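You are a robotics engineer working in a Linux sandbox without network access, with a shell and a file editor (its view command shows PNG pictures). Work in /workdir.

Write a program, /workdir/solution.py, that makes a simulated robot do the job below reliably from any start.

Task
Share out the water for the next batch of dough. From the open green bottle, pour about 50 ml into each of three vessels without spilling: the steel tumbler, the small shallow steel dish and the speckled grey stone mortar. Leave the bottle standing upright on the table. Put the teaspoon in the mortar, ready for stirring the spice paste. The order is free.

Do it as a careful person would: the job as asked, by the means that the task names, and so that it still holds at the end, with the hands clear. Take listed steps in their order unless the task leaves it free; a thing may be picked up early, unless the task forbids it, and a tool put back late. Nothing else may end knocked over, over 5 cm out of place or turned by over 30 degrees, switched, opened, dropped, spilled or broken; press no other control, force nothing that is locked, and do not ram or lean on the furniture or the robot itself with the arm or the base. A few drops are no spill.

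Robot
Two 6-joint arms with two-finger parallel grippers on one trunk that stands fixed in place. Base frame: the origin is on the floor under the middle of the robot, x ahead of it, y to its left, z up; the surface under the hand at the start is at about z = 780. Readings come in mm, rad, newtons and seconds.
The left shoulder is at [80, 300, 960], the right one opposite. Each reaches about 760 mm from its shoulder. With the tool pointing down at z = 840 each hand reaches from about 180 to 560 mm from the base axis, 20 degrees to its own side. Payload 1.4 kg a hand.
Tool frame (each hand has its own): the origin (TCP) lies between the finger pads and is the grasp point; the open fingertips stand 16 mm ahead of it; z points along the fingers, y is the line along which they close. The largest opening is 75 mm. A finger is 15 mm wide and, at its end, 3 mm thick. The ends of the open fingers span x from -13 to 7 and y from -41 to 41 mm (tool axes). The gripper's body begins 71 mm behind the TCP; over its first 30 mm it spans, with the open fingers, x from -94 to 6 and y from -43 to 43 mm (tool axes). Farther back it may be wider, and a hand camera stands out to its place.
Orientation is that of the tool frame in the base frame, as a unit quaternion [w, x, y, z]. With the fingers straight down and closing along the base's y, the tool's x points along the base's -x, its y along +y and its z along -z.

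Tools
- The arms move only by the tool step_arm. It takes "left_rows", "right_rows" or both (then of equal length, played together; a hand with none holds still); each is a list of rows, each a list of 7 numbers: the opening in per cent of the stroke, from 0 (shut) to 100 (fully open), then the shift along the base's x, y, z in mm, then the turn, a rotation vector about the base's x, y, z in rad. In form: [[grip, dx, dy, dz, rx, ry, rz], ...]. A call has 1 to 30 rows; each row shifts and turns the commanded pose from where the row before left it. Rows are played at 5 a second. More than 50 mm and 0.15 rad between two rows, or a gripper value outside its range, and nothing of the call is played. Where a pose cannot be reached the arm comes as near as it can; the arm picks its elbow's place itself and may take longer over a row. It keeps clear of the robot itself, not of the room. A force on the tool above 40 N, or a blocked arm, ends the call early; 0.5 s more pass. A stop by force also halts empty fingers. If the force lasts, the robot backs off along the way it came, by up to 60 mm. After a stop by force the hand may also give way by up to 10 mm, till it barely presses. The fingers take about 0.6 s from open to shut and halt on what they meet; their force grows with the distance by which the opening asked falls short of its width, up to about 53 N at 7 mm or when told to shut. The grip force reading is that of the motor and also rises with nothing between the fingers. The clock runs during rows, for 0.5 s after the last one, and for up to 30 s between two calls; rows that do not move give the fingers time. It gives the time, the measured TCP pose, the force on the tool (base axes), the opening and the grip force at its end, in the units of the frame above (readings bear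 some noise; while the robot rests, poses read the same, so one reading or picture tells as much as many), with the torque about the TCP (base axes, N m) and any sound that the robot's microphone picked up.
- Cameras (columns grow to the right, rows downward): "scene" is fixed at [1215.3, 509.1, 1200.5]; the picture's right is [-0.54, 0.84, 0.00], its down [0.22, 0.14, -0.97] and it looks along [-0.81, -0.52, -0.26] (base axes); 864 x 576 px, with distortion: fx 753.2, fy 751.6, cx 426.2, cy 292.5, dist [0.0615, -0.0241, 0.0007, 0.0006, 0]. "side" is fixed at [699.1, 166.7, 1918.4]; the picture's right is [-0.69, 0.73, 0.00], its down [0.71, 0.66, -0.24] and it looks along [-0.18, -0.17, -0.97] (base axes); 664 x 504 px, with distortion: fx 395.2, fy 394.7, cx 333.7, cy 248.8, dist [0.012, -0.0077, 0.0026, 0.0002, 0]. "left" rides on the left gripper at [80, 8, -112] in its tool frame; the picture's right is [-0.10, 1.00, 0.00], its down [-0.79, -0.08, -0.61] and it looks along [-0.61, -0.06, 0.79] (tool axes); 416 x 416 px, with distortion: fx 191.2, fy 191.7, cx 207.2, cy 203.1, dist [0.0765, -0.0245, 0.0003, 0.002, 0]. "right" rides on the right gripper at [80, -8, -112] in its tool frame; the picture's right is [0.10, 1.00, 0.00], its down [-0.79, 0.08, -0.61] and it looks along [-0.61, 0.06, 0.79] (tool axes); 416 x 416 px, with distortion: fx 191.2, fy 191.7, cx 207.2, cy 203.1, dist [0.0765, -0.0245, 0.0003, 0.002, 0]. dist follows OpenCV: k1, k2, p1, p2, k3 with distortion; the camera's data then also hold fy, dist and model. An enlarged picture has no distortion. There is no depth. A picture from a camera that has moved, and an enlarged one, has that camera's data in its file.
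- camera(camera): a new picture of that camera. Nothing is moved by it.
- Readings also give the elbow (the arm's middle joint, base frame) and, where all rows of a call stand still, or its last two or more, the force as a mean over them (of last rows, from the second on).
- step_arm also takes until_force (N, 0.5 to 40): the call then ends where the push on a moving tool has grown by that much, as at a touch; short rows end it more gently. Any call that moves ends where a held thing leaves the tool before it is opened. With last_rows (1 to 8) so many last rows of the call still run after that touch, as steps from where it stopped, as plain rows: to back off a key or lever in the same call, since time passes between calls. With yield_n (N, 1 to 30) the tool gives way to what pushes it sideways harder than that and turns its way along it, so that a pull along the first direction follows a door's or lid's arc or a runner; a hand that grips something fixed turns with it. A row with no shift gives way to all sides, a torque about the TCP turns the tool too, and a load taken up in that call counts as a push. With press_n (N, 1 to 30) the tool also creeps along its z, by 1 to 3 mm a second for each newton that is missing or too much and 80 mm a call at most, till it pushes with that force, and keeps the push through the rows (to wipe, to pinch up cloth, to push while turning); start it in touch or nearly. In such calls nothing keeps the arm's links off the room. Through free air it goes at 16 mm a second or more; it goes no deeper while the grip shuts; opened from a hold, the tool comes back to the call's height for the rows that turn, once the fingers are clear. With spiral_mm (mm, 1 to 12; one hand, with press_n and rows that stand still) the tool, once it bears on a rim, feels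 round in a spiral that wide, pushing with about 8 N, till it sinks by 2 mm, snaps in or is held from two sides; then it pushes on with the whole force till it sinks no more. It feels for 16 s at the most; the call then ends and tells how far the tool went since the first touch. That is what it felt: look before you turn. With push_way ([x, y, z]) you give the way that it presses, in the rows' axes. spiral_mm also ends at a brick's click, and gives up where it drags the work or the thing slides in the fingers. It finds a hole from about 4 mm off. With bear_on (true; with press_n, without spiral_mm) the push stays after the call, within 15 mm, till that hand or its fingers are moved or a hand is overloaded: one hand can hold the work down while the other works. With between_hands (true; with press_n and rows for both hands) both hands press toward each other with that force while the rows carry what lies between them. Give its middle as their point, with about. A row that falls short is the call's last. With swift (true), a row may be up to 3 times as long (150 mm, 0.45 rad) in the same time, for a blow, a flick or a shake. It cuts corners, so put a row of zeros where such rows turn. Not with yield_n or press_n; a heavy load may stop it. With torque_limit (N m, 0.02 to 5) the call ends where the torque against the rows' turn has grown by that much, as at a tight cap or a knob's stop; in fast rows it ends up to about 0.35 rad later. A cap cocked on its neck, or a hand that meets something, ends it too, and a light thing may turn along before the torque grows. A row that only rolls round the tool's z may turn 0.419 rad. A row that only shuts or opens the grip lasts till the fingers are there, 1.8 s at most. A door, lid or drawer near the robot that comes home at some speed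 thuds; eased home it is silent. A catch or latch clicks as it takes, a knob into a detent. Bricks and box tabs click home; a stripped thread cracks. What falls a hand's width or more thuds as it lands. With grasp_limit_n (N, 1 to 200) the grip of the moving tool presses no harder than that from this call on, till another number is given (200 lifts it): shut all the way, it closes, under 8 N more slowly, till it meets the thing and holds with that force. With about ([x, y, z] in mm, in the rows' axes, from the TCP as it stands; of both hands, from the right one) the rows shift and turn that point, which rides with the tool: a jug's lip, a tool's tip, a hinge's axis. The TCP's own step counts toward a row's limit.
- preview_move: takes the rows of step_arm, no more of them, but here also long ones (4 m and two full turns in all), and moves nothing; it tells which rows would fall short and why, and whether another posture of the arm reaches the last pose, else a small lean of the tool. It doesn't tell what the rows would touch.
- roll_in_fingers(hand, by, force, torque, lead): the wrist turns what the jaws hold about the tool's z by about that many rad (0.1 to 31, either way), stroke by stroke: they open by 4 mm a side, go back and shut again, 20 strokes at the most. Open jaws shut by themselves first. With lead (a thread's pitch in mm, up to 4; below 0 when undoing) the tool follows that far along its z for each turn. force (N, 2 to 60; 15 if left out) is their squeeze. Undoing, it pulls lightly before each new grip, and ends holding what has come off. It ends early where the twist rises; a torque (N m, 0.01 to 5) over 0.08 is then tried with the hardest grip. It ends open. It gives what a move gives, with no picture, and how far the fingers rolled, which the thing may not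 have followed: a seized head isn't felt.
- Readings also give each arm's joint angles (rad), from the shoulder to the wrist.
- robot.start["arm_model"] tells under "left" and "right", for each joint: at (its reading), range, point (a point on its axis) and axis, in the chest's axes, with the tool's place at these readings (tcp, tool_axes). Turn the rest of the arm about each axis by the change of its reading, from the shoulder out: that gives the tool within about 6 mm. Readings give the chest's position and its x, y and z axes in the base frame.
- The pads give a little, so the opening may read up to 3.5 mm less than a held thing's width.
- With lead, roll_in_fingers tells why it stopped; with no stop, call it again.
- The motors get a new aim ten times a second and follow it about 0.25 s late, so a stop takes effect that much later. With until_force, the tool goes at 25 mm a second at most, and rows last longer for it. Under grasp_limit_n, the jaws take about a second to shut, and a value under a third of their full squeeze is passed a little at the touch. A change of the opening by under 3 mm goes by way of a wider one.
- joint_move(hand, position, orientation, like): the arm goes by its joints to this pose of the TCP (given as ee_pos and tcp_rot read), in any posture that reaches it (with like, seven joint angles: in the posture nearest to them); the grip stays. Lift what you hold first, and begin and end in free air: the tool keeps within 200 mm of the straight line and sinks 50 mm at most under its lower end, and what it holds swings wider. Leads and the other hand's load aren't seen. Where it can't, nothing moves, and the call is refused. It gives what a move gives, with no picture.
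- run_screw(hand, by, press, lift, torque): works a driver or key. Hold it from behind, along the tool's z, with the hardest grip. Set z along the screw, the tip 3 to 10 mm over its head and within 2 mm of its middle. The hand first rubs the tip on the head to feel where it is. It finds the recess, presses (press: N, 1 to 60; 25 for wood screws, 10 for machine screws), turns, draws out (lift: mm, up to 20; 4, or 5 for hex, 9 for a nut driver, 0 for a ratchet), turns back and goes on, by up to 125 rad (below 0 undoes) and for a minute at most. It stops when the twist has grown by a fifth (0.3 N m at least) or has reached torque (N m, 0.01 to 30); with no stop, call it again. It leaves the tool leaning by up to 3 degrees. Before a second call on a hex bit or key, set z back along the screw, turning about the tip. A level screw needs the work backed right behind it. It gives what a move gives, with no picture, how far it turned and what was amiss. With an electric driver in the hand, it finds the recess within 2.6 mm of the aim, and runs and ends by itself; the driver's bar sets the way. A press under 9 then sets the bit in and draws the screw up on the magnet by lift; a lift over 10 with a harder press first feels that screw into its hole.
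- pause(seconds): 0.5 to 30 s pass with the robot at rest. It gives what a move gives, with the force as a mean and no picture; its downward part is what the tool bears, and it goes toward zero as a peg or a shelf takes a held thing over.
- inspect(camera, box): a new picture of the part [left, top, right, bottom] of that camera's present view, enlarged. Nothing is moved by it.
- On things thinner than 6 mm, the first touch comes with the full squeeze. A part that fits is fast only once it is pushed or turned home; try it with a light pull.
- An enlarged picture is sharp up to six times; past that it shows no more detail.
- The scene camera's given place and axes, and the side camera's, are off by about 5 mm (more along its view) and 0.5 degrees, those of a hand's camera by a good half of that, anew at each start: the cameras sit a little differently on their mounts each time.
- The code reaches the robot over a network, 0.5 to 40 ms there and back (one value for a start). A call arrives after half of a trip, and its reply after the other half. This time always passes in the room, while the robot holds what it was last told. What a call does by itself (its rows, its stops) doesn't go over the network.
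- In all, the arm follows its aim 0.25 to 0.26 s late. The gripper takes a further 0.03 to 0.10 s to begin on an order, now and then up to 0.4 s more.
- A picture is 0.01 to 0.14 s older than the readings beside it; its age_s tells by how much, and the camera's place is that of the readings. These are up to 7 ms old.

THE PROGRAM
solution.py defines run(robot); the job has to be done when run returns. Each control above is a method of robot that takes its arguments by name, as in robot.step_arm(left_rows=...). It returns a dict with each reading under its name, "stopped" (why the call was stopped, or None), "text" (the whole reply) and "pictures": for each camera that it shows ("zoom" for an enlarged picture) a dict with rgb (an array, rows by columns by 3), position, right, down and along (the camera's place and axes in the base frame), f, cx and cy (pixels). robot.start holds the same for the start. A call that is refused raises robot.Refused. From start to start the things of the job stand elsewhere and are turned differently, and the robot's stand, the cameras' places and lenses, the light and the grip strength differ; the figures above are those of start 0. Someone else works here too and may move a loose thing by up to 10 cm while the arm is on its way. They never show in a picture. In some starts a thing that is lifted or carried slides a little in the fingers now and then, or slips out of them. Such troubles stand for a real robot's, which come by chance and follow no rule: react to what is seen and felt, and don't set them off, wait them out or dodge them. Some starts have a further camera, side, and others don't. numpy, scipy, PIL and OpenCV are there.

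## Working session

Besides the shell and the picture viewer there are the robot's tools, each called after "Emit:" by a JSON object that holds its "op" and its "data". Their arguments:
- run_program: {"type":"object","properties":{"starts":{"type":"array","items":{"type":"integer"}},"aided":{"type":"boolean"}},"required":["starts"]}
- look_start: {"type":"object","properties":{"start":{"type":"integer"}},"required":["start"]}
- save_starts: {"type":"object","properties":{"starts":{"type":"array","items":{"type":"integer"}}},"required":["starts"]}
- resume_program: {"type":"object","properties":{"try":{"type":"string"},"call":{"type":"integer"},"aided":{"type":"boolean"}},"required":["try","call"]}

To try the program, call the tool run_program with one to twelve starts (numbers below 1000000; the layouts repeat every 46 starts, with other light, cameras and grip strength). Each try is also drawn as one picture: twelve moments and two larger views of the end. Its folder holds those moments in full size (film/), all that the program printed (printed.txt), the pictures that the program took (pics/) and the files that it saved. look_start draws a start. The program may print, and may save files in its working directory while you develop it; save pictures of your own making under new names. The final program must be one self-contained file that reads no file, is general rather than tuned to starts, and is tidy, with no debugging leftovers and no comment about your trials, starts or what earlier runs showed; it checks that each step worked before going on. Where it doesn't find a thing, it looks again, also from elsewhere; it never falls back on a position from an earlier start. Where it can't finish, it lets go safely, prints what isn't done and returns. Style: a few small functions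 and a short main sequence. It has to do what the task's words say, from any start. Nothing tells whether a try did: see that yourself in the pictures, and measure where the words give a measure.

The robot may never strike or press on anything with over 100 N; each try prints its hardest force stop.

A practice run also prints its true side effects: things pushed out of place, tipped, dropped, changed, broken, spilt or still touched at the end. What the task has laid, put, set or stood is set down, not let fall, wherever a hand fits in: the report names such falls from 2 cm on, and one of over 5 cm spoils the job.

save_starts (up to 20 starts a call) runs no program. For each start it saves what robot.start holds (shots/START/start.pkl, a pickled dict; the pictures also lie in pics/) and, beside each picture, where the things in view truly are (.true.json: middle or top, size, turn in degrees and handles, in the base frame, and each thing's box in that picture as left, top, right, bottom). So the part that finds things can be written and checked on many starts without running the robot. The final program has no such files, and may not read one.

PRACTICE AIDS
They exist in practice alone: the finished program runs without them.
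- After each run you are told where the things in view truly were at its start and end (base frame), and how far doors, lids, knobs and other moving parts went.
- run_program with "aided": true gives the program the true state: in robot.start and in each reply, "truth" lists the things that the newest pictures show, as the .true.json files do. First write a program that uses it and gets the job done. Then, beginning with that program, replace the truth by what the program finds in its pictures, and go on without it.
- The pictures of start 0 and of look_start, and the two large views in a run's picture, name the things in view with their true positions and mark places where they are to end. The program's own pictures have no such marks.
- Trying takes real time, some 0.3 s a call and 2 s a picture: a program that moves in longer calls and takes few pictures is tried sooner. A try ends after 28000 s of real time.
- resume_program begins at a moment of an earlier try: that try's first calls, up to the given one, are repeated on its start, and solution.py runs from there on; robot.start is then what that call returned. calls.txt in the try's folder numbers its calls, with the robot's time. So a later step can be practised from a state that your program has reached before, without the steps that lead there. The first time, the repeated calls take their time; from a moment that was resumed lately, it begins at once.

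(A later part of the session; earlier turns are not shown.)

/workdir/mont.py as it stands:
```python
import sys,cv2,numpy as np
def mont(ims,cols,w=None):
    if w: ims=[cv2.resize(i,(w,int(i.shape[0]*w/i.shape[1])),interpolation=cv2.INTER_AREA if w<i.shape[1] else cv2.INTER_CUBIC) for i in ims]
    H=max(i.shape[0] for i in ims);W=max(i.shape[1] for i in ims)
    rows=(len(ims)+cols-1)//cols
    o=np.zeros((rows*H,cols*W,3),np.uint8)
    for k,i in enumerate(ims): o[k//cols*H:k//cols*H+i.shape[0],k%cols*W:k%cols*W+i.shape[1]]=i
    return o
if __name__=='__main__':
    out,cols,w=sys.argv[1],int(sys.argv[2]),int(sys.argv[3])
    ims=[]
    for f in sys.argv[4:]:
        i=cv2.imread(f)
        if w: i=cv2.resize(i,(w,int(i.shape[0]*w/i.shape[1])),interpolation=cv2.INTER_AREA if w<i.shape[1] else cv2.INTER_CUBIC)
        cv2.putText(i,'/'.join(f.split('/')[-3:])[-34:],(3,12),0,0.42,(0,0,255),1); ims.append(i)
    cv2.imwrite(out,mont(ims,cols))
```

View /workdir/v/a.png

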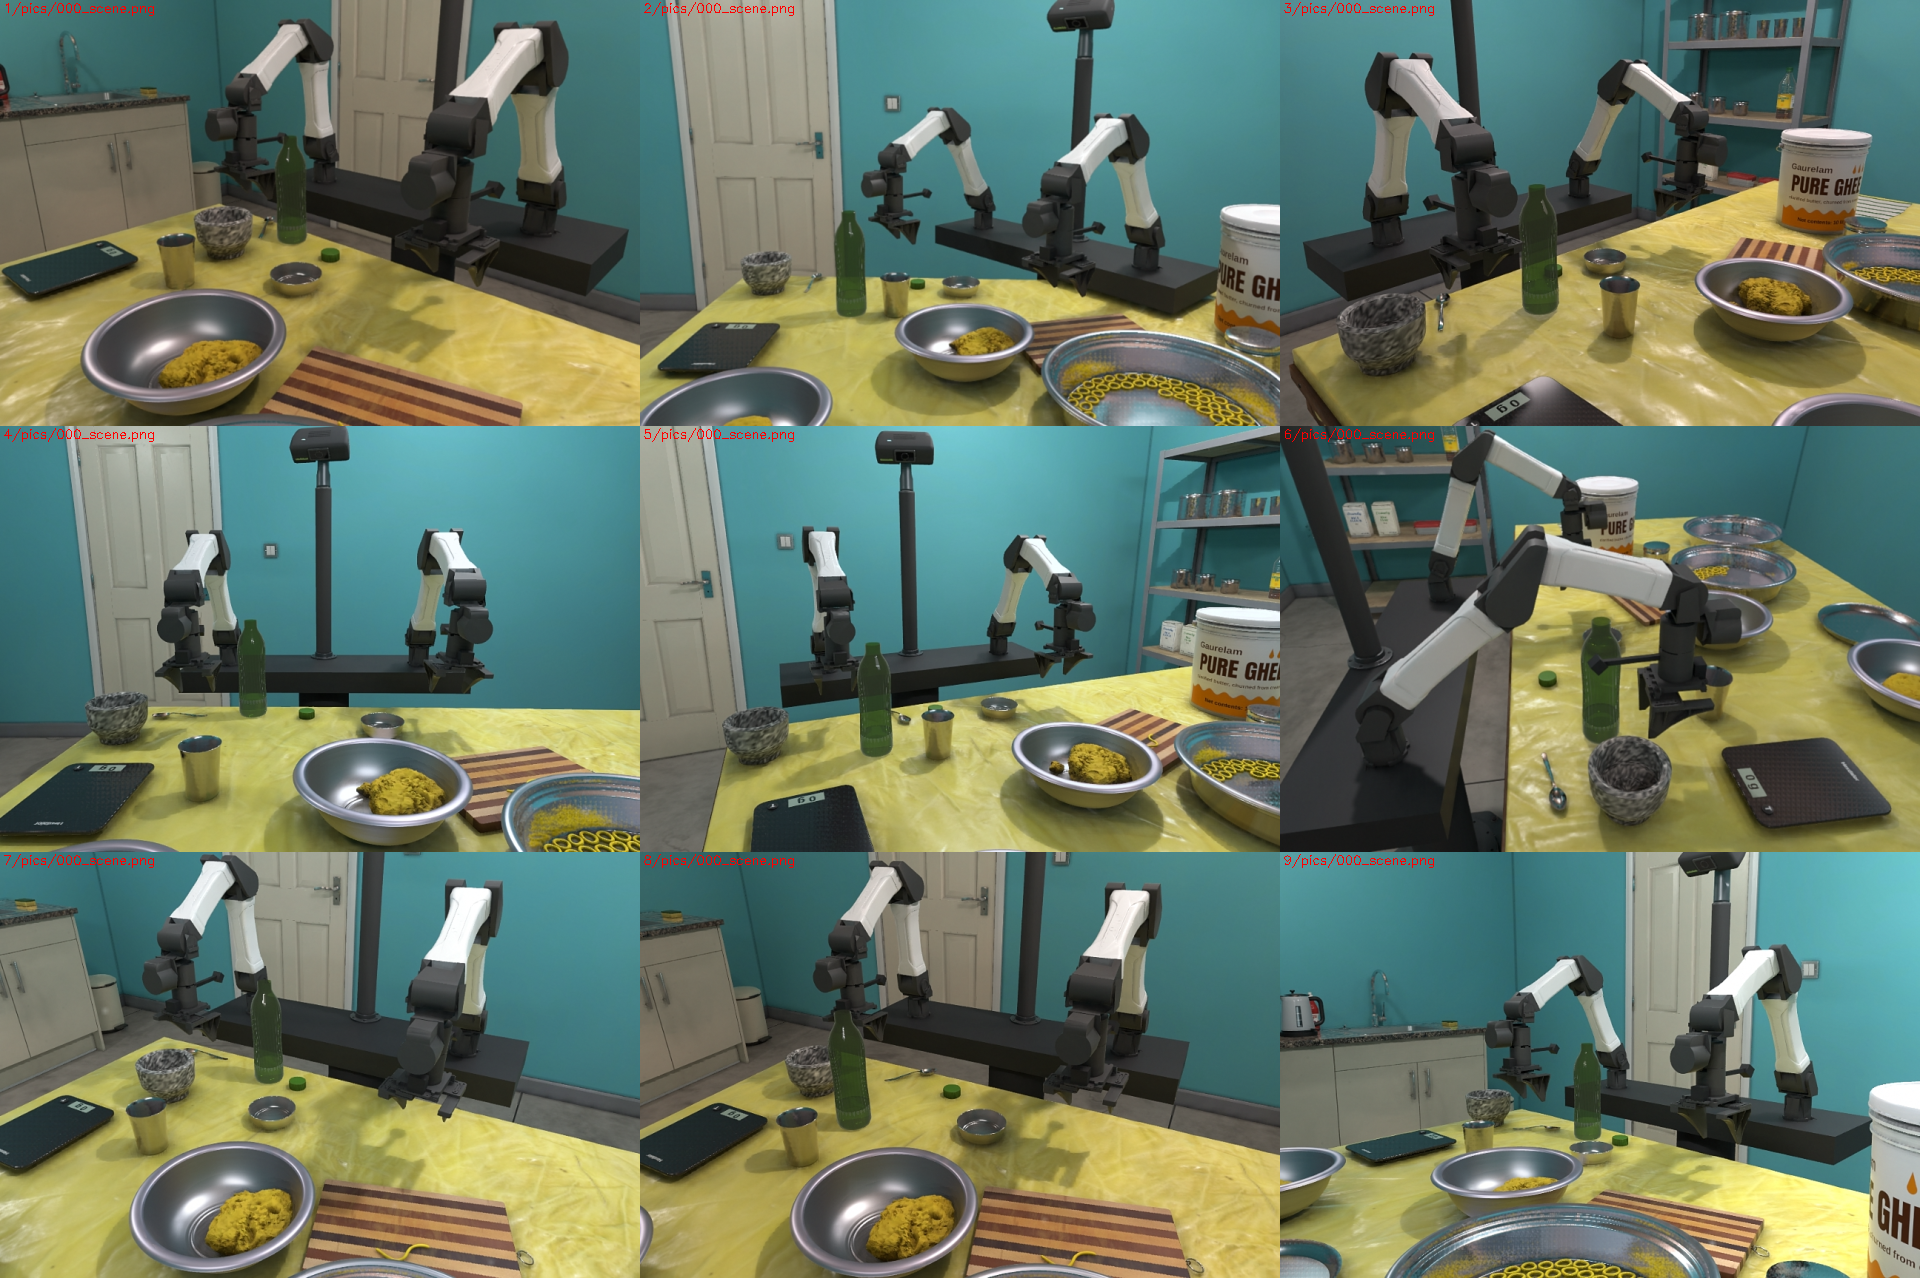

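```bash
cd /workdir; cat > summ.py <<'E'
import json,glob,pickle,numpy as np
def truth(s):
    T={}
    for f in glob.glob(f'/workdir/shots/{s}/pics/*.true.json'):
        for t in json.load(open(f))['things']: T[t['name']]=t
    return T
if __name__=='__main__':
  for s in range(36):
    d=pickle.load(open(f'shots/{s}/start.pkl','rb'))
    T=truth(s)
    o=f"{s:2d} {'S' if 'side' in d['pictures'] else '-'} cam{np.round(d['pictures']['scene']['position']).astype(int).tolist()} "
    for n,k in zip(['green water bottle','steel tumbler','small steel dish','mortar','teaspoon','bottle cap','steel mixing bowl'],'BTDMSCW'):
        t=T.get(n)
        o+=f"{k}({t['centre'][0]:.0f},{t['centre'][1]:.0f}) " if t else f'{k}(None) '
        if k=='S' and t: o+=f"y{t['yaw']:.0f} "
    o+=f" z{T['green water bottle']['foot_top_z'][0]} R{np.round(d['right_ee_pos']).astype(int).tolist()} by{T['striped board']['yaw'] if 'striped board' in T else None}"
    print(o)
  print(truth(1)['work table'], truth(2)['work table'],truth(1)['steel mixing bowl'])
E
python3 summ.py; python3 mont.py v/a.png 3 640 shots/{1,2,3,4,5,6,7,8,9}/pics/000_side.png
```

```text
 0 S cam[1215, 509, 1200] B(320,-188) T(511,-135) D(434,46) M(457,-432) S(298,-422) y89 C(330,-90) W(None)  z780.0 R[394, -302, 885] by-73.0
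 1 S cam[1119, 654, 1254] B(308,-183) T(623,-182) D(476,-1) M(465,-240) S(299,-289) y-145 C(330,-40) W(785,98)  z780.0 R[305, -299, 884] by-73.0
 2 S cam[1421, 1020, 1310] B(711,-112) T(636,-33) D(414,-37) M(788,-402) S(677,-366) y-135 C(474,-148) W(None)  z780.0 R[397, -297, 884] by-28.0
 3 S cam[1147, -725, 1255] B(438,-166) T(610,-122) D(389,73) M(402,-458) S(317,-316) y148 C(330,-40) W(785,98)  z780.0 R[397, -301, 885] by-73.0
 4 S cam[1428, 27, 1189] B(308,-184) T(717,-203) D(430,145) M(469,-465) S(334,-372) y-82 C(330,-40) W(785,98)  z780.0 R[399, -302, 884] by-73.0
 5 S cam[1388, -416, 1252] B(488,-239) T(558,-115) D(399,124) M(410,-483) S(309,-146) y14 C(330,-40) W(785,98)  z780.0 R[305, -300, 884] by-73.0
 6 S cam[320, -875, 1387] B(425,-228) T(657,-199) D(481,101) M(443,-399) S(322,-334) y-81 C(330,-40) W(785,98)  z780.0 R[496, -300, 874] by-73.0
 7 S cam[1165, 476, 1355] B(275,-125) T(625,-171) D(431,-16) M(452,-289) S(247,-353) y-82 C(280,-40) W(735,98)  z780.0 R[306, -302, 884] by-73.0
 8 S cam[1240, 464, 1345] B(540,-167) T(690,-169) D(451,96) M(458,-346) S(294,-181) y138 C(330,-40) W(785,98)  z780.0 R[305, -300, 884] by-73.0
 9 S cam[1383, 910, 1197] B(344,-145) T(675,-161) D(474,-1) M(444,-454) S(390,-304) y124 C(330,-40) W(785,98)  z780.0 R[397, -303, 884] by-73.0
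10 S cam[1278, 381, 1395] B(424,-82) T(577,-96) D(516,50) M(471,-258) S(267,-362) y167 C(280,10) W(735,148)  z780.0 R[306, -299, 884] by-73.0
11 S cam[1399, -126, 1358] B(411,-15) T(601,-225) D(524,70) M(412,-445) S(324,-229) y88 C(330,-40) W(785,98)  z780.0 R[394, -302, 885] by-73.0
12 S cam[1280, 993, 1282] B(432,-223) T(457,-12) D(442,121) M(432,-411) S(272,-314) y46 C(280,10) W(735,148)  z780.0 R[497, -299, 874] by-73.0
13 S cam[1348, -375, 1318] B(331,-145) T(502,-56) D(514,67) M(530,-442) S(308,-258) y33 C(330,-40) W(785,98)  z780.0 R[398, -303, 884] by-73.0
14 S cam[1397, 202, 1271] B(452,-117) T(563,-189) D(412,140) M(534,-422) S(294,-398) y127 C(330,-40) W(785,98)  z780.0 R[398, -300, 885] by-73.0
15 S cam[1173, -674, 1212] B(472,-185) T(717,-163) D(529,-22) M(432,-421) S(332,-263) y-177 C(330,-90) W(None)  z780.0 R[397, -303, 885] by-73.0
16 S cam[1144, 572, 1274] B(438,-232) T(541,-223) D(483,-46) M(495,-399) S(286,-308) y-129 C(330,-90) W(None)  z780.0 R[378, -407, 885] by-73.0
17 S cam[-573, 634, 1409] B(347,252) T(639,379) D(433,354) M(581,-10) S(369,6) y131 C(262,205) W(486,625)  z780.0 R[398, -300, 884] byNone
18 S cam[1067, 802, 1262] B(286,-134) T(527,101) D(405,45) M(468,-213) S(283,-236) y-2 C(280,110) W(735,248)  z780.0 R[398, -300, 884] by-73.0
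19 S cam[1624, -531, 1445] B(367,-118) T(531,-50) D(397,137) M(464,-440) S(272,-109) y-87 C(280,10) W(735,148)  z780.0 R[399, -303, 884] by-73.0
20 S cam[1470, -150, 1169] B(441,-129) T(673,-151) D(527,15) M(459,-533) S(468,-388) y176 C(330,-90) W(None)  z780.0 R[394, -302, 884] by-73.0
21 S cam[1336, -186, 1403] B(366,-75) T(567,-199) D(512,-42) M(363,-482) S(403,-331) y164 C(280,-40) W(735,98)  z780.0 R[400, -300, 885] by-73.0
22 S cam[1361, -400, 1246] B(465,-183) T(604,-217) D(445,56) M(473,-440) S(296,-300) y-121 C(330,-90) W(None)  z780.0 R[394, -299, 885] by-73.0
23 S cam[1285, 291, 1383] B(297,-139) T(696,-178) D(391,138) M(452,-314) S(309,-311) y77 C(330,-40) W(785,98)  z780.0 R[308, -300, 884] by-73.0
24 S cam[1325, 284, 1298] B(284,-183) T(509,-155) D(441,37) M(516,-371) S(318,-372) y46 C(330,-40) W(785,98)  z780.0 R[398, -303, 885] by-73.0
25 S cam[1084, 704, 1171] B(398,-225) T(656,-229) D(429,-29) M(515,-279) S(288,-156) y-117 C(330,-40) W(785,98)  z780.0 R[378, -407, 885] by-73.0
26 S cam[1574, 596, 1338] B(411,-142) T(586,-127) D(391,57) M(456,-530) S(321,-264) y-99 C(330,-90) W(None)  z780.0 R[398, -301, 884] by-73.0
27 S cam[1220, 989, 1391] B(427,-229) T(607,-109) D(458,97) M(407,-483) S(311,-234) y-74 C(330,-40) W(785,98)  z780.0 R[497, -299, 872] by-73.0
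28 S cam[1354, 272, 1279] B(279,-174) T(507,-128) D(396,82) M(397,-471) S(311,-330) y-15 C(330,-40) W(785,98)  z780.0 R[397, -302, 883] by-73.0
29 S cam[2134, 296, 1390] B(400,-210) T(724,-174) D(421,166) M(477,-446) S(286,-393) y-77 C(330,-40) W(785,98)  z780.0 R[496, -300, 875] by-73.0
30 S cam[1336, 376, 1207] B(404,-205) T(682,-135) D(432,38) M(484,-394) S(320,-358) y-77 C(330,-40) W(785,98)  z780.0 R[379, -407, 885] by-73.0
31 S cam[1165, -653, 1191] B(294,-70) T(456,-107) D(414,24) M(453,-442) S(334,-253) y-85 C(280,10) W(735,148)  z780.0 R[398, -299, 885] by-73.0
32 S cam[1489, 694, 1396] B(325,-86) T(560,-166) D(343,149) M(470,-311) S(335,-276) y-102 C(280,10) W(735,148)  z780.0 R[398, -301, 886] by-73.0
33 S cam[1573, -797, 1192] B(401,-175) T(529,-125) D(515,106) M(415,-445) S(337,-265) y1 C(330,-40) W(785,98)  z780.0 R[397, -303, 885] by-73.0
34 S cam[1316, 346, 1352] B(441,-154) T(689,-127) D(387,114) M(456,-439) S(476,-280) y-152 C(330,-40) W(785,98)  z780.0 R[397, -300, 885] by-73.0
35 S cam[1166, 533, 1336] B(529,-167) T(575,-54) D(360,43) M(487,-520) S(322,-197) y95 C(330,-90) W(None)  z780.0 R[398, -299, 884] by-73.0
{'name': 'work table', 'top': [805.0, 350.0, 780.0], 'size': [1760.0, 1070.0], 'yaw': -90.0} {'name': 'work table', 'top': [534.0, 463.0, 780.0], 'size': [1760.0, 1070.0], 'yaw': -45.0} {'name': 'steel mixing bowl', 'centre': [785.0, 98.0, 821.0], 'size': [271.0, 271.0, 82.0], 'yaw': -90.0, 'tilt': 0, 'foot_top_z': [780.0, 862.0], 'box': [57, 308, 132, 370]}
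```

View /workdir/v/a.png

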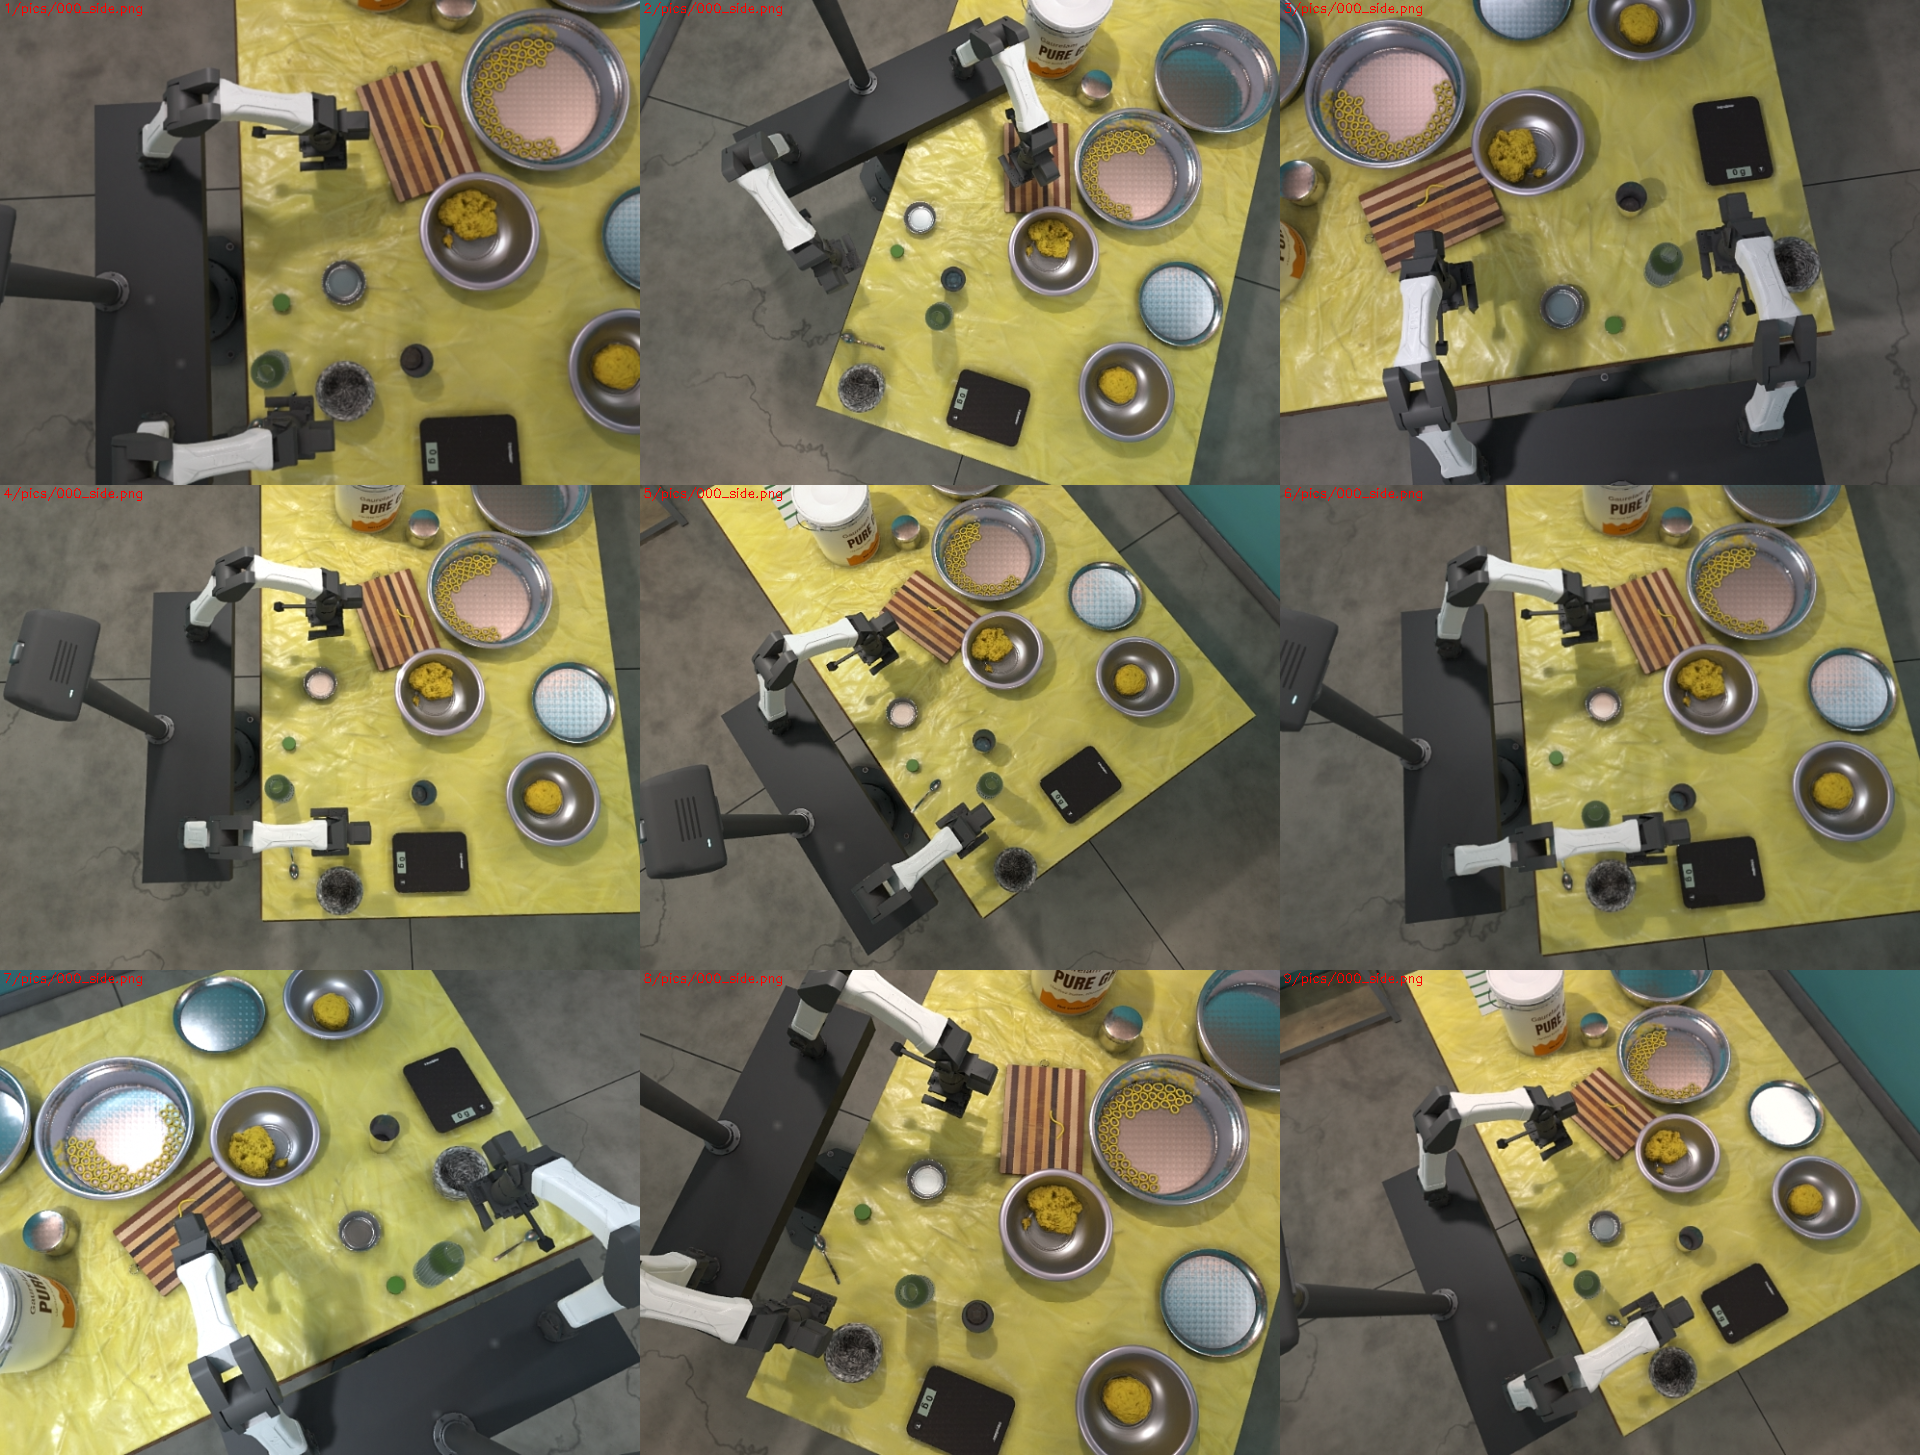

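```bash
cd /workdir; cat > solution.py <<'E'
import numpy as np, cv2
def run(robot):
    tr=robot.start['truth']
    print(tr if not isinstance(tr,list) else [t for t in tr if t['name'] in('green water bottle','mortar','teaspoon','small steel dish')])
    for box in ([318,195,398,285],[318,290,398,380],[290,195,430,385],[255,330,345,430],[400,380,500,450],[125,285,235,380],[222,310,302,360]):
        r=robot.inspect(camera='scene',box=box)
        p=r['pictures']['zoom']
        print({k:(v if k!='rgb' else v.shape) for k,v in p.items()})
    print(r['text'])
    r=robot.inspect(camera='side',box=[210,110,400,280])
    r=robot.inspect(camera='right',box=[280,0,416,170])
    print(r.keys())
    r=robot.step_arm(right_rows=[[100,0,0,10,0,0,0]]*3)
    print(r['text']); print(r.keys(), r['pictures'].keys())
    r=robot.preview_move(right_rows=[[100,0,0,200,0,0,0],[100,600,0,0,0,0,0]])
    print(r)
E
```

```text
(no output)
```

Emit:
{"op": "run_program", "data": {"starts": [0], "aided": true}}

```text
start 0: the program ran to its end; ended at 2 s after 11 calls; force stops 0; side effects: none; picture: runs/003_start0/film.png
truly, at the start (base frame, mm): green water bottle middle [320.0, -188.0, 907.0], turned 103.0 degrees; steel tumbler middle [511.0, -135.0, 828.0], turned -168.0 degrees; small steel dish middle [434.0, 46.0, 795.0], turned -66.0 degrees; mortar middle [457.0, -432.0, 825.0], turned -164.0 degrees; teaspoon middle [298.0, -422.0, 787.0], turned 89.0 degrees; bottle cap middle [330.0, -90.0, 789.0], turned -90.0 degrees; striped board middle [672.0, 309.0, 788.0], turned -73.0 degrees; hanging ring middle [622.0, 463.0, 785.0], turned to -0.4 degrees (shut -1.0, open 100.0); dough strand middle [710.0, 305.0, 798.0]; kitchen scale tare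 button middle [654.0, -505.0, 799.0], slid to -0.0 (shut 0.0, open 2.0); kitchen scale middle [740.0, -450.0, 789.0], turned -90.0 degrees; dough scrap middle [726.0, 34.0, 794.0]; dough lump middle [780.0, 88.0, 812.0]; dough ring middle [824.0, 369.0, 786.0]; dough ring middle [828.0, 344.0, 786.0]; dough ring middle [822.0, 393.0, 786.0]
truly, at the end (base frame, mm): green water bottle middle [320.0, -188.0, 907.0], turned 103.0 degrees; steel tumbler middle [511.0, -135.0, 828.0], turned -168.0 degrees; small steel dish middle [434.0, 46.0, 795.0], turned -66.0 degrees; mortar middle [457.0, -432.0, 825.0], turned -164.0 degrees; teaspoon middle [298.0, -422.0, 787.0], turned 89.0 degrees; bottle cap middle [330.0, -90.0, 789.0], turned -90.0 degrees; striped board middle [672.0, 309.0, 788.0], turned -73.0 degrees; hanging ring middle [622.0, 463.0, 785.0], turned to -0.4 degrees (shut -1.0, open 100.0); dough strand middle [710.0, 305.0, 798.0]; kitchen scale tare button middle [654.0, -505.0, 799.0], slid to -0.0 (shut 0.0, open 2.0); kitchen scale middle [740.0, -450.0, 789.0], turned -90.0 degrees; dough scrap middle [726.0, 34.0, 794.0]; dough lump middle [780.0, 88.0, 812.0]; dough ring middle [824.0, 369.0, 786.0]; dough ring middle [828.0, 344.0, 786.0]; dough ring middle [822.0, 393.0, 786.0]
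truly, parts that move: hanging ring turns from -1 (shut) to 100 (open) degrees: -0.4 at the start, -0.4 to -0.4 on the way, -0.4 at the end; kitchen scale tare button slides from 0 (shut) to 2 (open) mm: -0 at the start, -0 to -0 on the way, -0 at the end
 1034.0]}, {'name': 'steel tumbler', 'centre': [511.0, -135.0, 828.0], 'size': [73.0, 71.0, 95.0], 'yaw': -168.0, 'tilt': 0, 'foot_top_z': [780.0, 875.0]}, {'name': 'small steel dish', 'centre': [434.0, 46.0, 795.0], 'size': [101.0, 101.0, 31.0], 'yaw': -66.0, 'tilt': 0, 'foot_top_z': [780.0, 811.0]}, {'name': 'mortar', 'centre': [457.0, -432.0, 825.0], 'size': [130.0, 127.0, 90.0], 'yaw': -164.0, 'tilt': 0, 'foot_top_z': [780.0, 870.0]}, {'name': 'teaspoon', 'centre': [298.0, -422.0, 787.0], 'size': [140.0, 29.0, 14.0], 'yaw': 89.0, 'tilt': 0, 'foot_top_z': [780.0, 794.0], 'handles': [[298.0, -441.0, 787.0]]}, {'name': 'bottle cap', 'centre': [330.0, -90.0, 789.0], 'size': [41.0, 41.0, 19.0], 'yaw': -90.0, 'tilt': 0, 'foot_top_z': [780.0, 799.0]}, {'name': 'striped board', 'centre': [672.0, 309.0, 788.0], 'size': [306.0, 210.0, 16.0], 'yaw': -73.0, 'tilt': 0, 'foot_top_z': [780.0, 796.0]}, {'name': 'hanging ring', 'centre': [622.0, 463.0, 785.0], 'moves': 'turns', 'axis': [0.96, 0.29, 0.0], 'pivot': [625.0, 453.0, 788.0], 'now': -0.4, 'shut_open': [-1.0, 100.0]}, {'name': 'dough strand', 'centre': [710.0, 305.0, 798.0], 'corners': [[730.0, 288.0, 798.0], [685.0, 337.0, 798.0], [681.0, 337.0, 798.0], [724.0, 269.0, 798.0]], 'top_z': 800.0}, {'name': 'kitchen scale tare button', 'centre': [654.0, -505.0, 799.0], 'handles': [[654.0, -505.0, 801.0]], 'moves': 'slides', 'axis': [0.0, 0.0, -1.0], 'now': -0.0, 'shut_open': [0.0, 2.0]}, {'name': 'kitchen scale', 'centre': [740.0, -450.0, 789.0], 'size': [170.0, 220.0, 18.0],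 'yaw': -90.0, 'tilt': 0, 'foot_top_z': [780.0, 798.0]}, {'name': 'dough scrap', 'centre': [726.0, 34.0, 794.0], 'corners': [[736.0, 40.0, 791.0], [730.0, 50.0, 792.0], [713.0, 33.0, 802.0], [726.0, 16.0, 799.0]], 'top_z': 804.0}, {'name': 'dough lump', 'centre': [780.0, 88.0, 812.0], 'corners': [[837.0, 119.0, 814.0], [784.0, 149.0, 822.0], [703.0, 95.0, 814.0], [778.0, 34.0, 802.0]], 'top_z': 843.0}, {'name': 'dough ring', 'centre': [824.0, 369.0, 786.0], 'corners': [[836.0, 371.0, 788.0], [819.0, 379.0, 788.0], [812.0, 366.0, 788.0], [829.0, 358.0, 788.0]], 'top_z': 788.0}, {'name': 'dough ring', 'centre': [828.0, 344.0, 786.0], 'corners': [[836.0, 352.0, 788.0], [819.0, 353.0, 788.0], [815.0, 340.0, 788.0], [840.0, 338.0, 788.0]], 'top_z': 788.0}, {'name': 'dough ring', 'centre': [822.0, 393.0, 786.0], 'corners': [[831.0, 385.0, 788.0], [827.0, 403.0, 788.0], [813.0, 400.0, 788.0], [813.0, 385.0, 788.0]], 'top_z': 788.0}], 'pictures': {}}
```

```bash
cd /workdir; ls -R runs/003_start0 | head -60; cut -c1-1500 runs/003_start0/printed.txt | tail -32 | cut -c1-900; cat runs/003_start0/calls.txt
```

```text
runs/003_start0:
calls.txt
film
film.png
pics
printed.txt
solution.py

runs/003_start0/film:
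00_0s.png
01_0s.png
02_0s.png
03_0s.png
04_0s.png
05_0s.png
06_2s.png
07_2s.png
08_2s.png
09_2s.png
10_2s.png
11_2s.png

runs/003_start0/pics:
000_left.json
000_left.png
000_right.json
000_right.png
000_scene.json
000_scene.png
000_side.json
000_side.png
001_zoom.json
001_zoom.png
002_zoom.json
002_zoom.png
003_zoom.json
003_zoom.png
004_zoom.json
004_zoom.png
005_zoom.json
005_zoom.png
006_zoom.json
006_zoom.png
007_zoom.json
007_zoom.png
008_zoom.json
008_zoom.png
009_zoom.json
009_zoom.png
[{'name': 'green water bottle', 'centre': [320.0, -188.0, 907.0], 'size': [73.0, 71.0, 254.0], 'yaw': 103.0, 'tilt': 0, 'foot_top_z': [780.0, 1034.0]}, {'name': 'small steel dish', 'centre': [434.0, 46.0, 795.0], 'size': [101.0, 101.0, 31.0], 'yaw': -66.0, 'tilt': 0, 'foot_top_z': [780.0, 811.0]}, {'name': 'mortar', 'centre': [457.0, -432.0, 825.0], 'size': [130.0, 127.0, 90.0], 'yaw': -164.0, 'tilt': 0, 'foot_top_z': [780.0, 870.0]}, {'name': 'teaspoon', 'centre': [298.0, -422.0, 787.0], 'size': [140.0, 29.0, 14.0], 'yaw': 89.0, 'tilt': 0, 'foot_top_z': [780.0, 794.0], 'handles': [[298.0, -441.0, 787.0]]}]
{'position': array([1215.3,  509.1, 1200.5]), 'right': array([-0.5384,  0.8427,  0.    ]), 'down': array([ 0.2191,  0.14  , -0.9656]), 'along': array([-0.8137, -0.5199, -0.26  ]), 'f': 4813.0, 'cx': 867.3, 'cy': 624.0, 'age_s': 0.127, 'rgb': (576, 864, 3)}
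{'position': array([1215.3,  509.1, 1200.5]), 'right': array([-0.5384,  0.8427,  0.    ]), 'down': array([ 0.2191,  0.14  , -0.9656]), 'along': array([-0.8137, -0.5199, -0.26  ]), 'f': 4817.3, 'cx': 867.7, 'cy': 16.0, 'age_s': 0.111, 'rgb': (576, 864, 3)}
{'position': array([1215.3,  509.1, 1200.5]), 'right': array([-0.5384,  0.8427,  0.    ]), 'down': array([ 0.2191,  0.14  , -0.9656]), 'along': array([-0.8137, -0.5199, -0.26  ]), 'f': 2280.6, 'cx': 632.0, 'cy': 295.6, 'age_s': 0.104, 'rgb': (576, 864, 3)}
{'position': array([1215.3,  509.1, 1200.5]), 'right': array([-0.5384,  0.8427,  0.    ]), 'down': array([ 0.2191,  0.14  , -0.9656]), 'along': array([-0.8137, -0.5199, -0.26  ]), 'f': 4341.4, 'cx': 1157.4, 'cy': -216.0, 'age_s': 0.078, 'rgb': (576, 864, 3)}
{'position': array([1215.3,  509.1, 1200.5]), 'right': array([-0.5384,  0.8427,  0.    ]), 'down': array([ 0.2191,  0.14  , -0.9656]), 'along': array([-0.8137, -0.5199, -0.26  ]), 'f': 6220.0, 'cx': 236.1, 'cy': -723.1, 'age_s': 0.128, 'rgb': (576, 864, 3)}
{'position': array([1215.3,  509.1, 1200.5]), 'right': array([-0.5384,  0.8427,  0.    ]), 'down': array([ 0.2191,  0.14  , -0.9656]), 'along': array([-0.8137, -0.5199, -0.26  ]), 'f': 4578.7, 'cx': 1918.4, 'cy': 45.7, 'age_s': 0.101, 'rgb': (576, 864, 3)}
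{'position': array([1215.3,  509.1, 1200.5]), 'right': array([-0.5384,  0.8427,  0.    ]), 'down': array([ 0.2191,  0.14  , -0.9656]), 'along': array([-0.8137, -0.5199, -0.26  ]), 'f': 8189.9, 'cx': 2211.8, 'cy': -173.5, 'age_s': 0.065, 'rgb': (576, 864, 3)}
10.87 times; it has an f, cx and cy of its own
dict_keys(['stopped', 'text', '2.59 times; it has an f, cx and cy of its own', 'truth', 'pictures'])
t: 1.6
left_ee_pos: [397.7, 299.6, 886.1]
left_tcp_rot: [0.002, 0.005, 1.0, 0.004]
left_force: [0.2, 1.1, -0.3]
left_ft_torque: [-0.02, 0.02, -0.01]
left_opening: 75.2
left_gripper_force: 0.0
left_joint angles: [0.005, 0.464, 0.0, 1.625, 1.049, 1.578, -0.005]
left_elbow: [197.8, 299.1, 1196.3]
right_ee_pos: [392.7, -302.6, 908.4]
right_tcp_rot: [-0.014, -0.001, 1.0, -0.003]
right_force: [-1.1, -0.6, -2.0]
right_ft_torque: [-0.03, -0.06, 0.0]
right_opening: 74.9
right_gripper_force: 0.0
right_joint angles: [-0.003, 0.456, 0.0, 1.553, 1.161, 1.576, -0.005]
right_elbow: [196.7, -301.8, 1197.8]
right joints allow a turn about the tool's z of: [2.094, -2.094]
chest position: [-0.1, -0.1, 960.0]
chest axes: [[1.0, 0.0, 0.0], [0.0, 1.0, 0.0], [0.0, 0.0, 1.0]]
dict_keys(['stopped', 'text', 't', 'left_ee_pos', 'left_tcp_rot', 'left_force', 'left_ft_torque', 'left_opening', 'left_gripper_force', 'left_joint angles', 'left_elbow', 'right_ee_pos', 'right_tcp_rot', 'right_force', 'right_ft_torque', 'right_opening', 'right_gripper_force', 'right_joint angles', 'right_elbow', "right joints allow a turn about the tool's z of", 'chest position', 'chest axes', 'truth', 'pictures']) dict_keys([])
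{'stopped': None, 'text': 'right hand would fall short: row 1, 2 (row 1: joint 4 at its end (1 is at the shoulder); short by 107.0 mm and 0.0 rad; no clear posture reaches the last pose from here)', 'right hand would fall short': 'row 1, 2 (row 1: joint 4 at its end (1 is at the shoulder); short by 107.0 mm and 0.0 rad; no clear posture reaches the last pose from here)', 'truth': [{'name': 'green water bottle', 'centre': [320.0, -188.0, 907.0], 'size': [73.0, 71.0, 254.0], 'yaw': 103.0, 'tilt': 0, 'foot_top_z': [780.0, 1034.0]}, {'name': 'steel tumbler', 'centre': [511.0, -135.0, 828.0], 'size': [73.0, 71.0, 95.0], 'yaw': -168.0, 'tilt': 0, 'foot_top_z': [780.0, 875.0]}, {'name': 'small steel dish', 'centre': [434.0, 46.0, 795.0], 'size': [101.0, 101.0, 31.0], 'yaw': -66.0, 'tilt': 0, 'foot_top_z': [780.0, 811.0]}, {'name': 'mortar', 'centre': [457.0, -432.0, 825.0], 'size': [130.0, 127.
1 0.1 s inspect
2 0.2 s inspect
3 0.2 s inspect
4 0.3 s inspect
5 0.3 s inspect
6 0.4 s inspect
7 0.4 s inspect
8 0.4 s inspect
9 0.5 s inspect
10 1.6 s step_arm
11 1.6 s preview_move
```

```bash
cd /workdir; python3 mont.py v/a.png 3 640 runs/003_start0/pics/00{1,2,3,4,5,6,7,8,9}_zoom.png
```

```text
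(no output)
```

View /workdir/v/a.png

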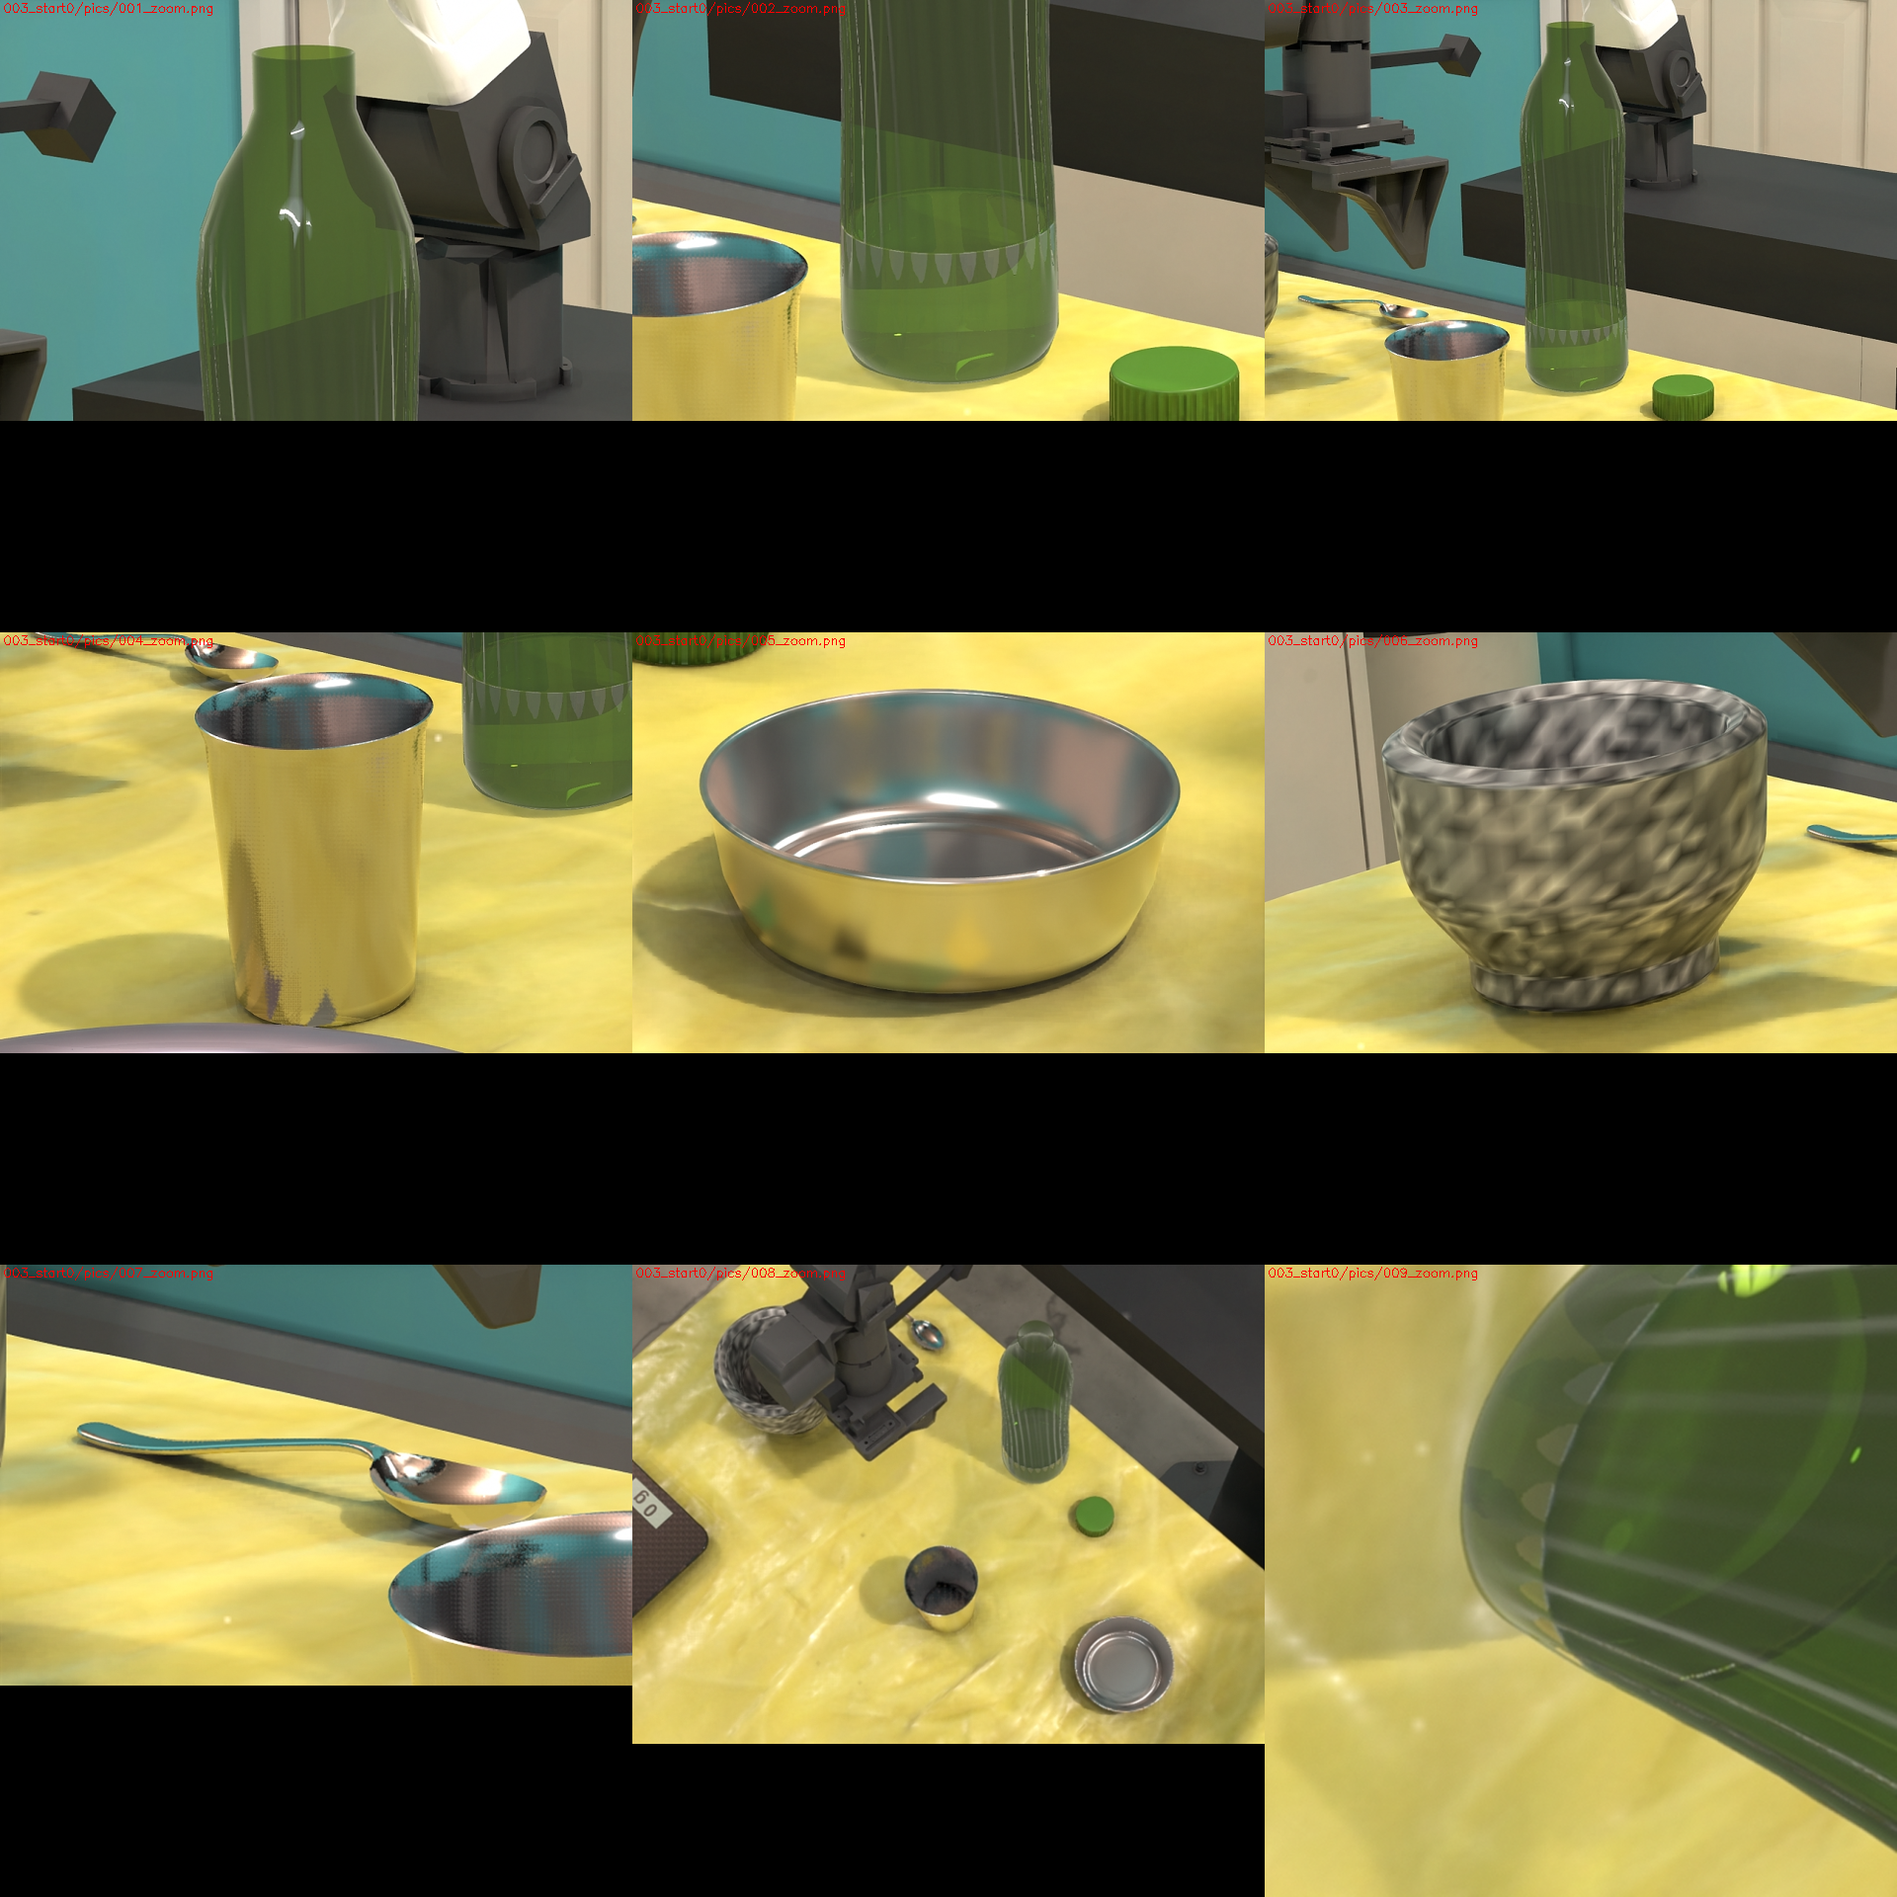

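```bash
cd /workdir; python3 -c "
import cv2,numpy as np
a=cv2.imread('runs/003_start0/pics/002_zoom.png')[:,240:640]
b=np.clip((a.astype(float)-[25,45,35])*3,0,255).astype(np.uint8)
c=cv2.imread('runs/003_start0/pics/003_zoom.png')[:,330:530]
d=np.clip((c.astype(float)-[25,45,35])*3,0,255).astype(np.uint8)
cv2.imwrite('v/a.png',cv2.resize(np.hstack([a,b,d]),None,fx=1.5,fy=1.5,interpolation=cv2.INTER_CUBIC))"
```

```text
(no output)
```

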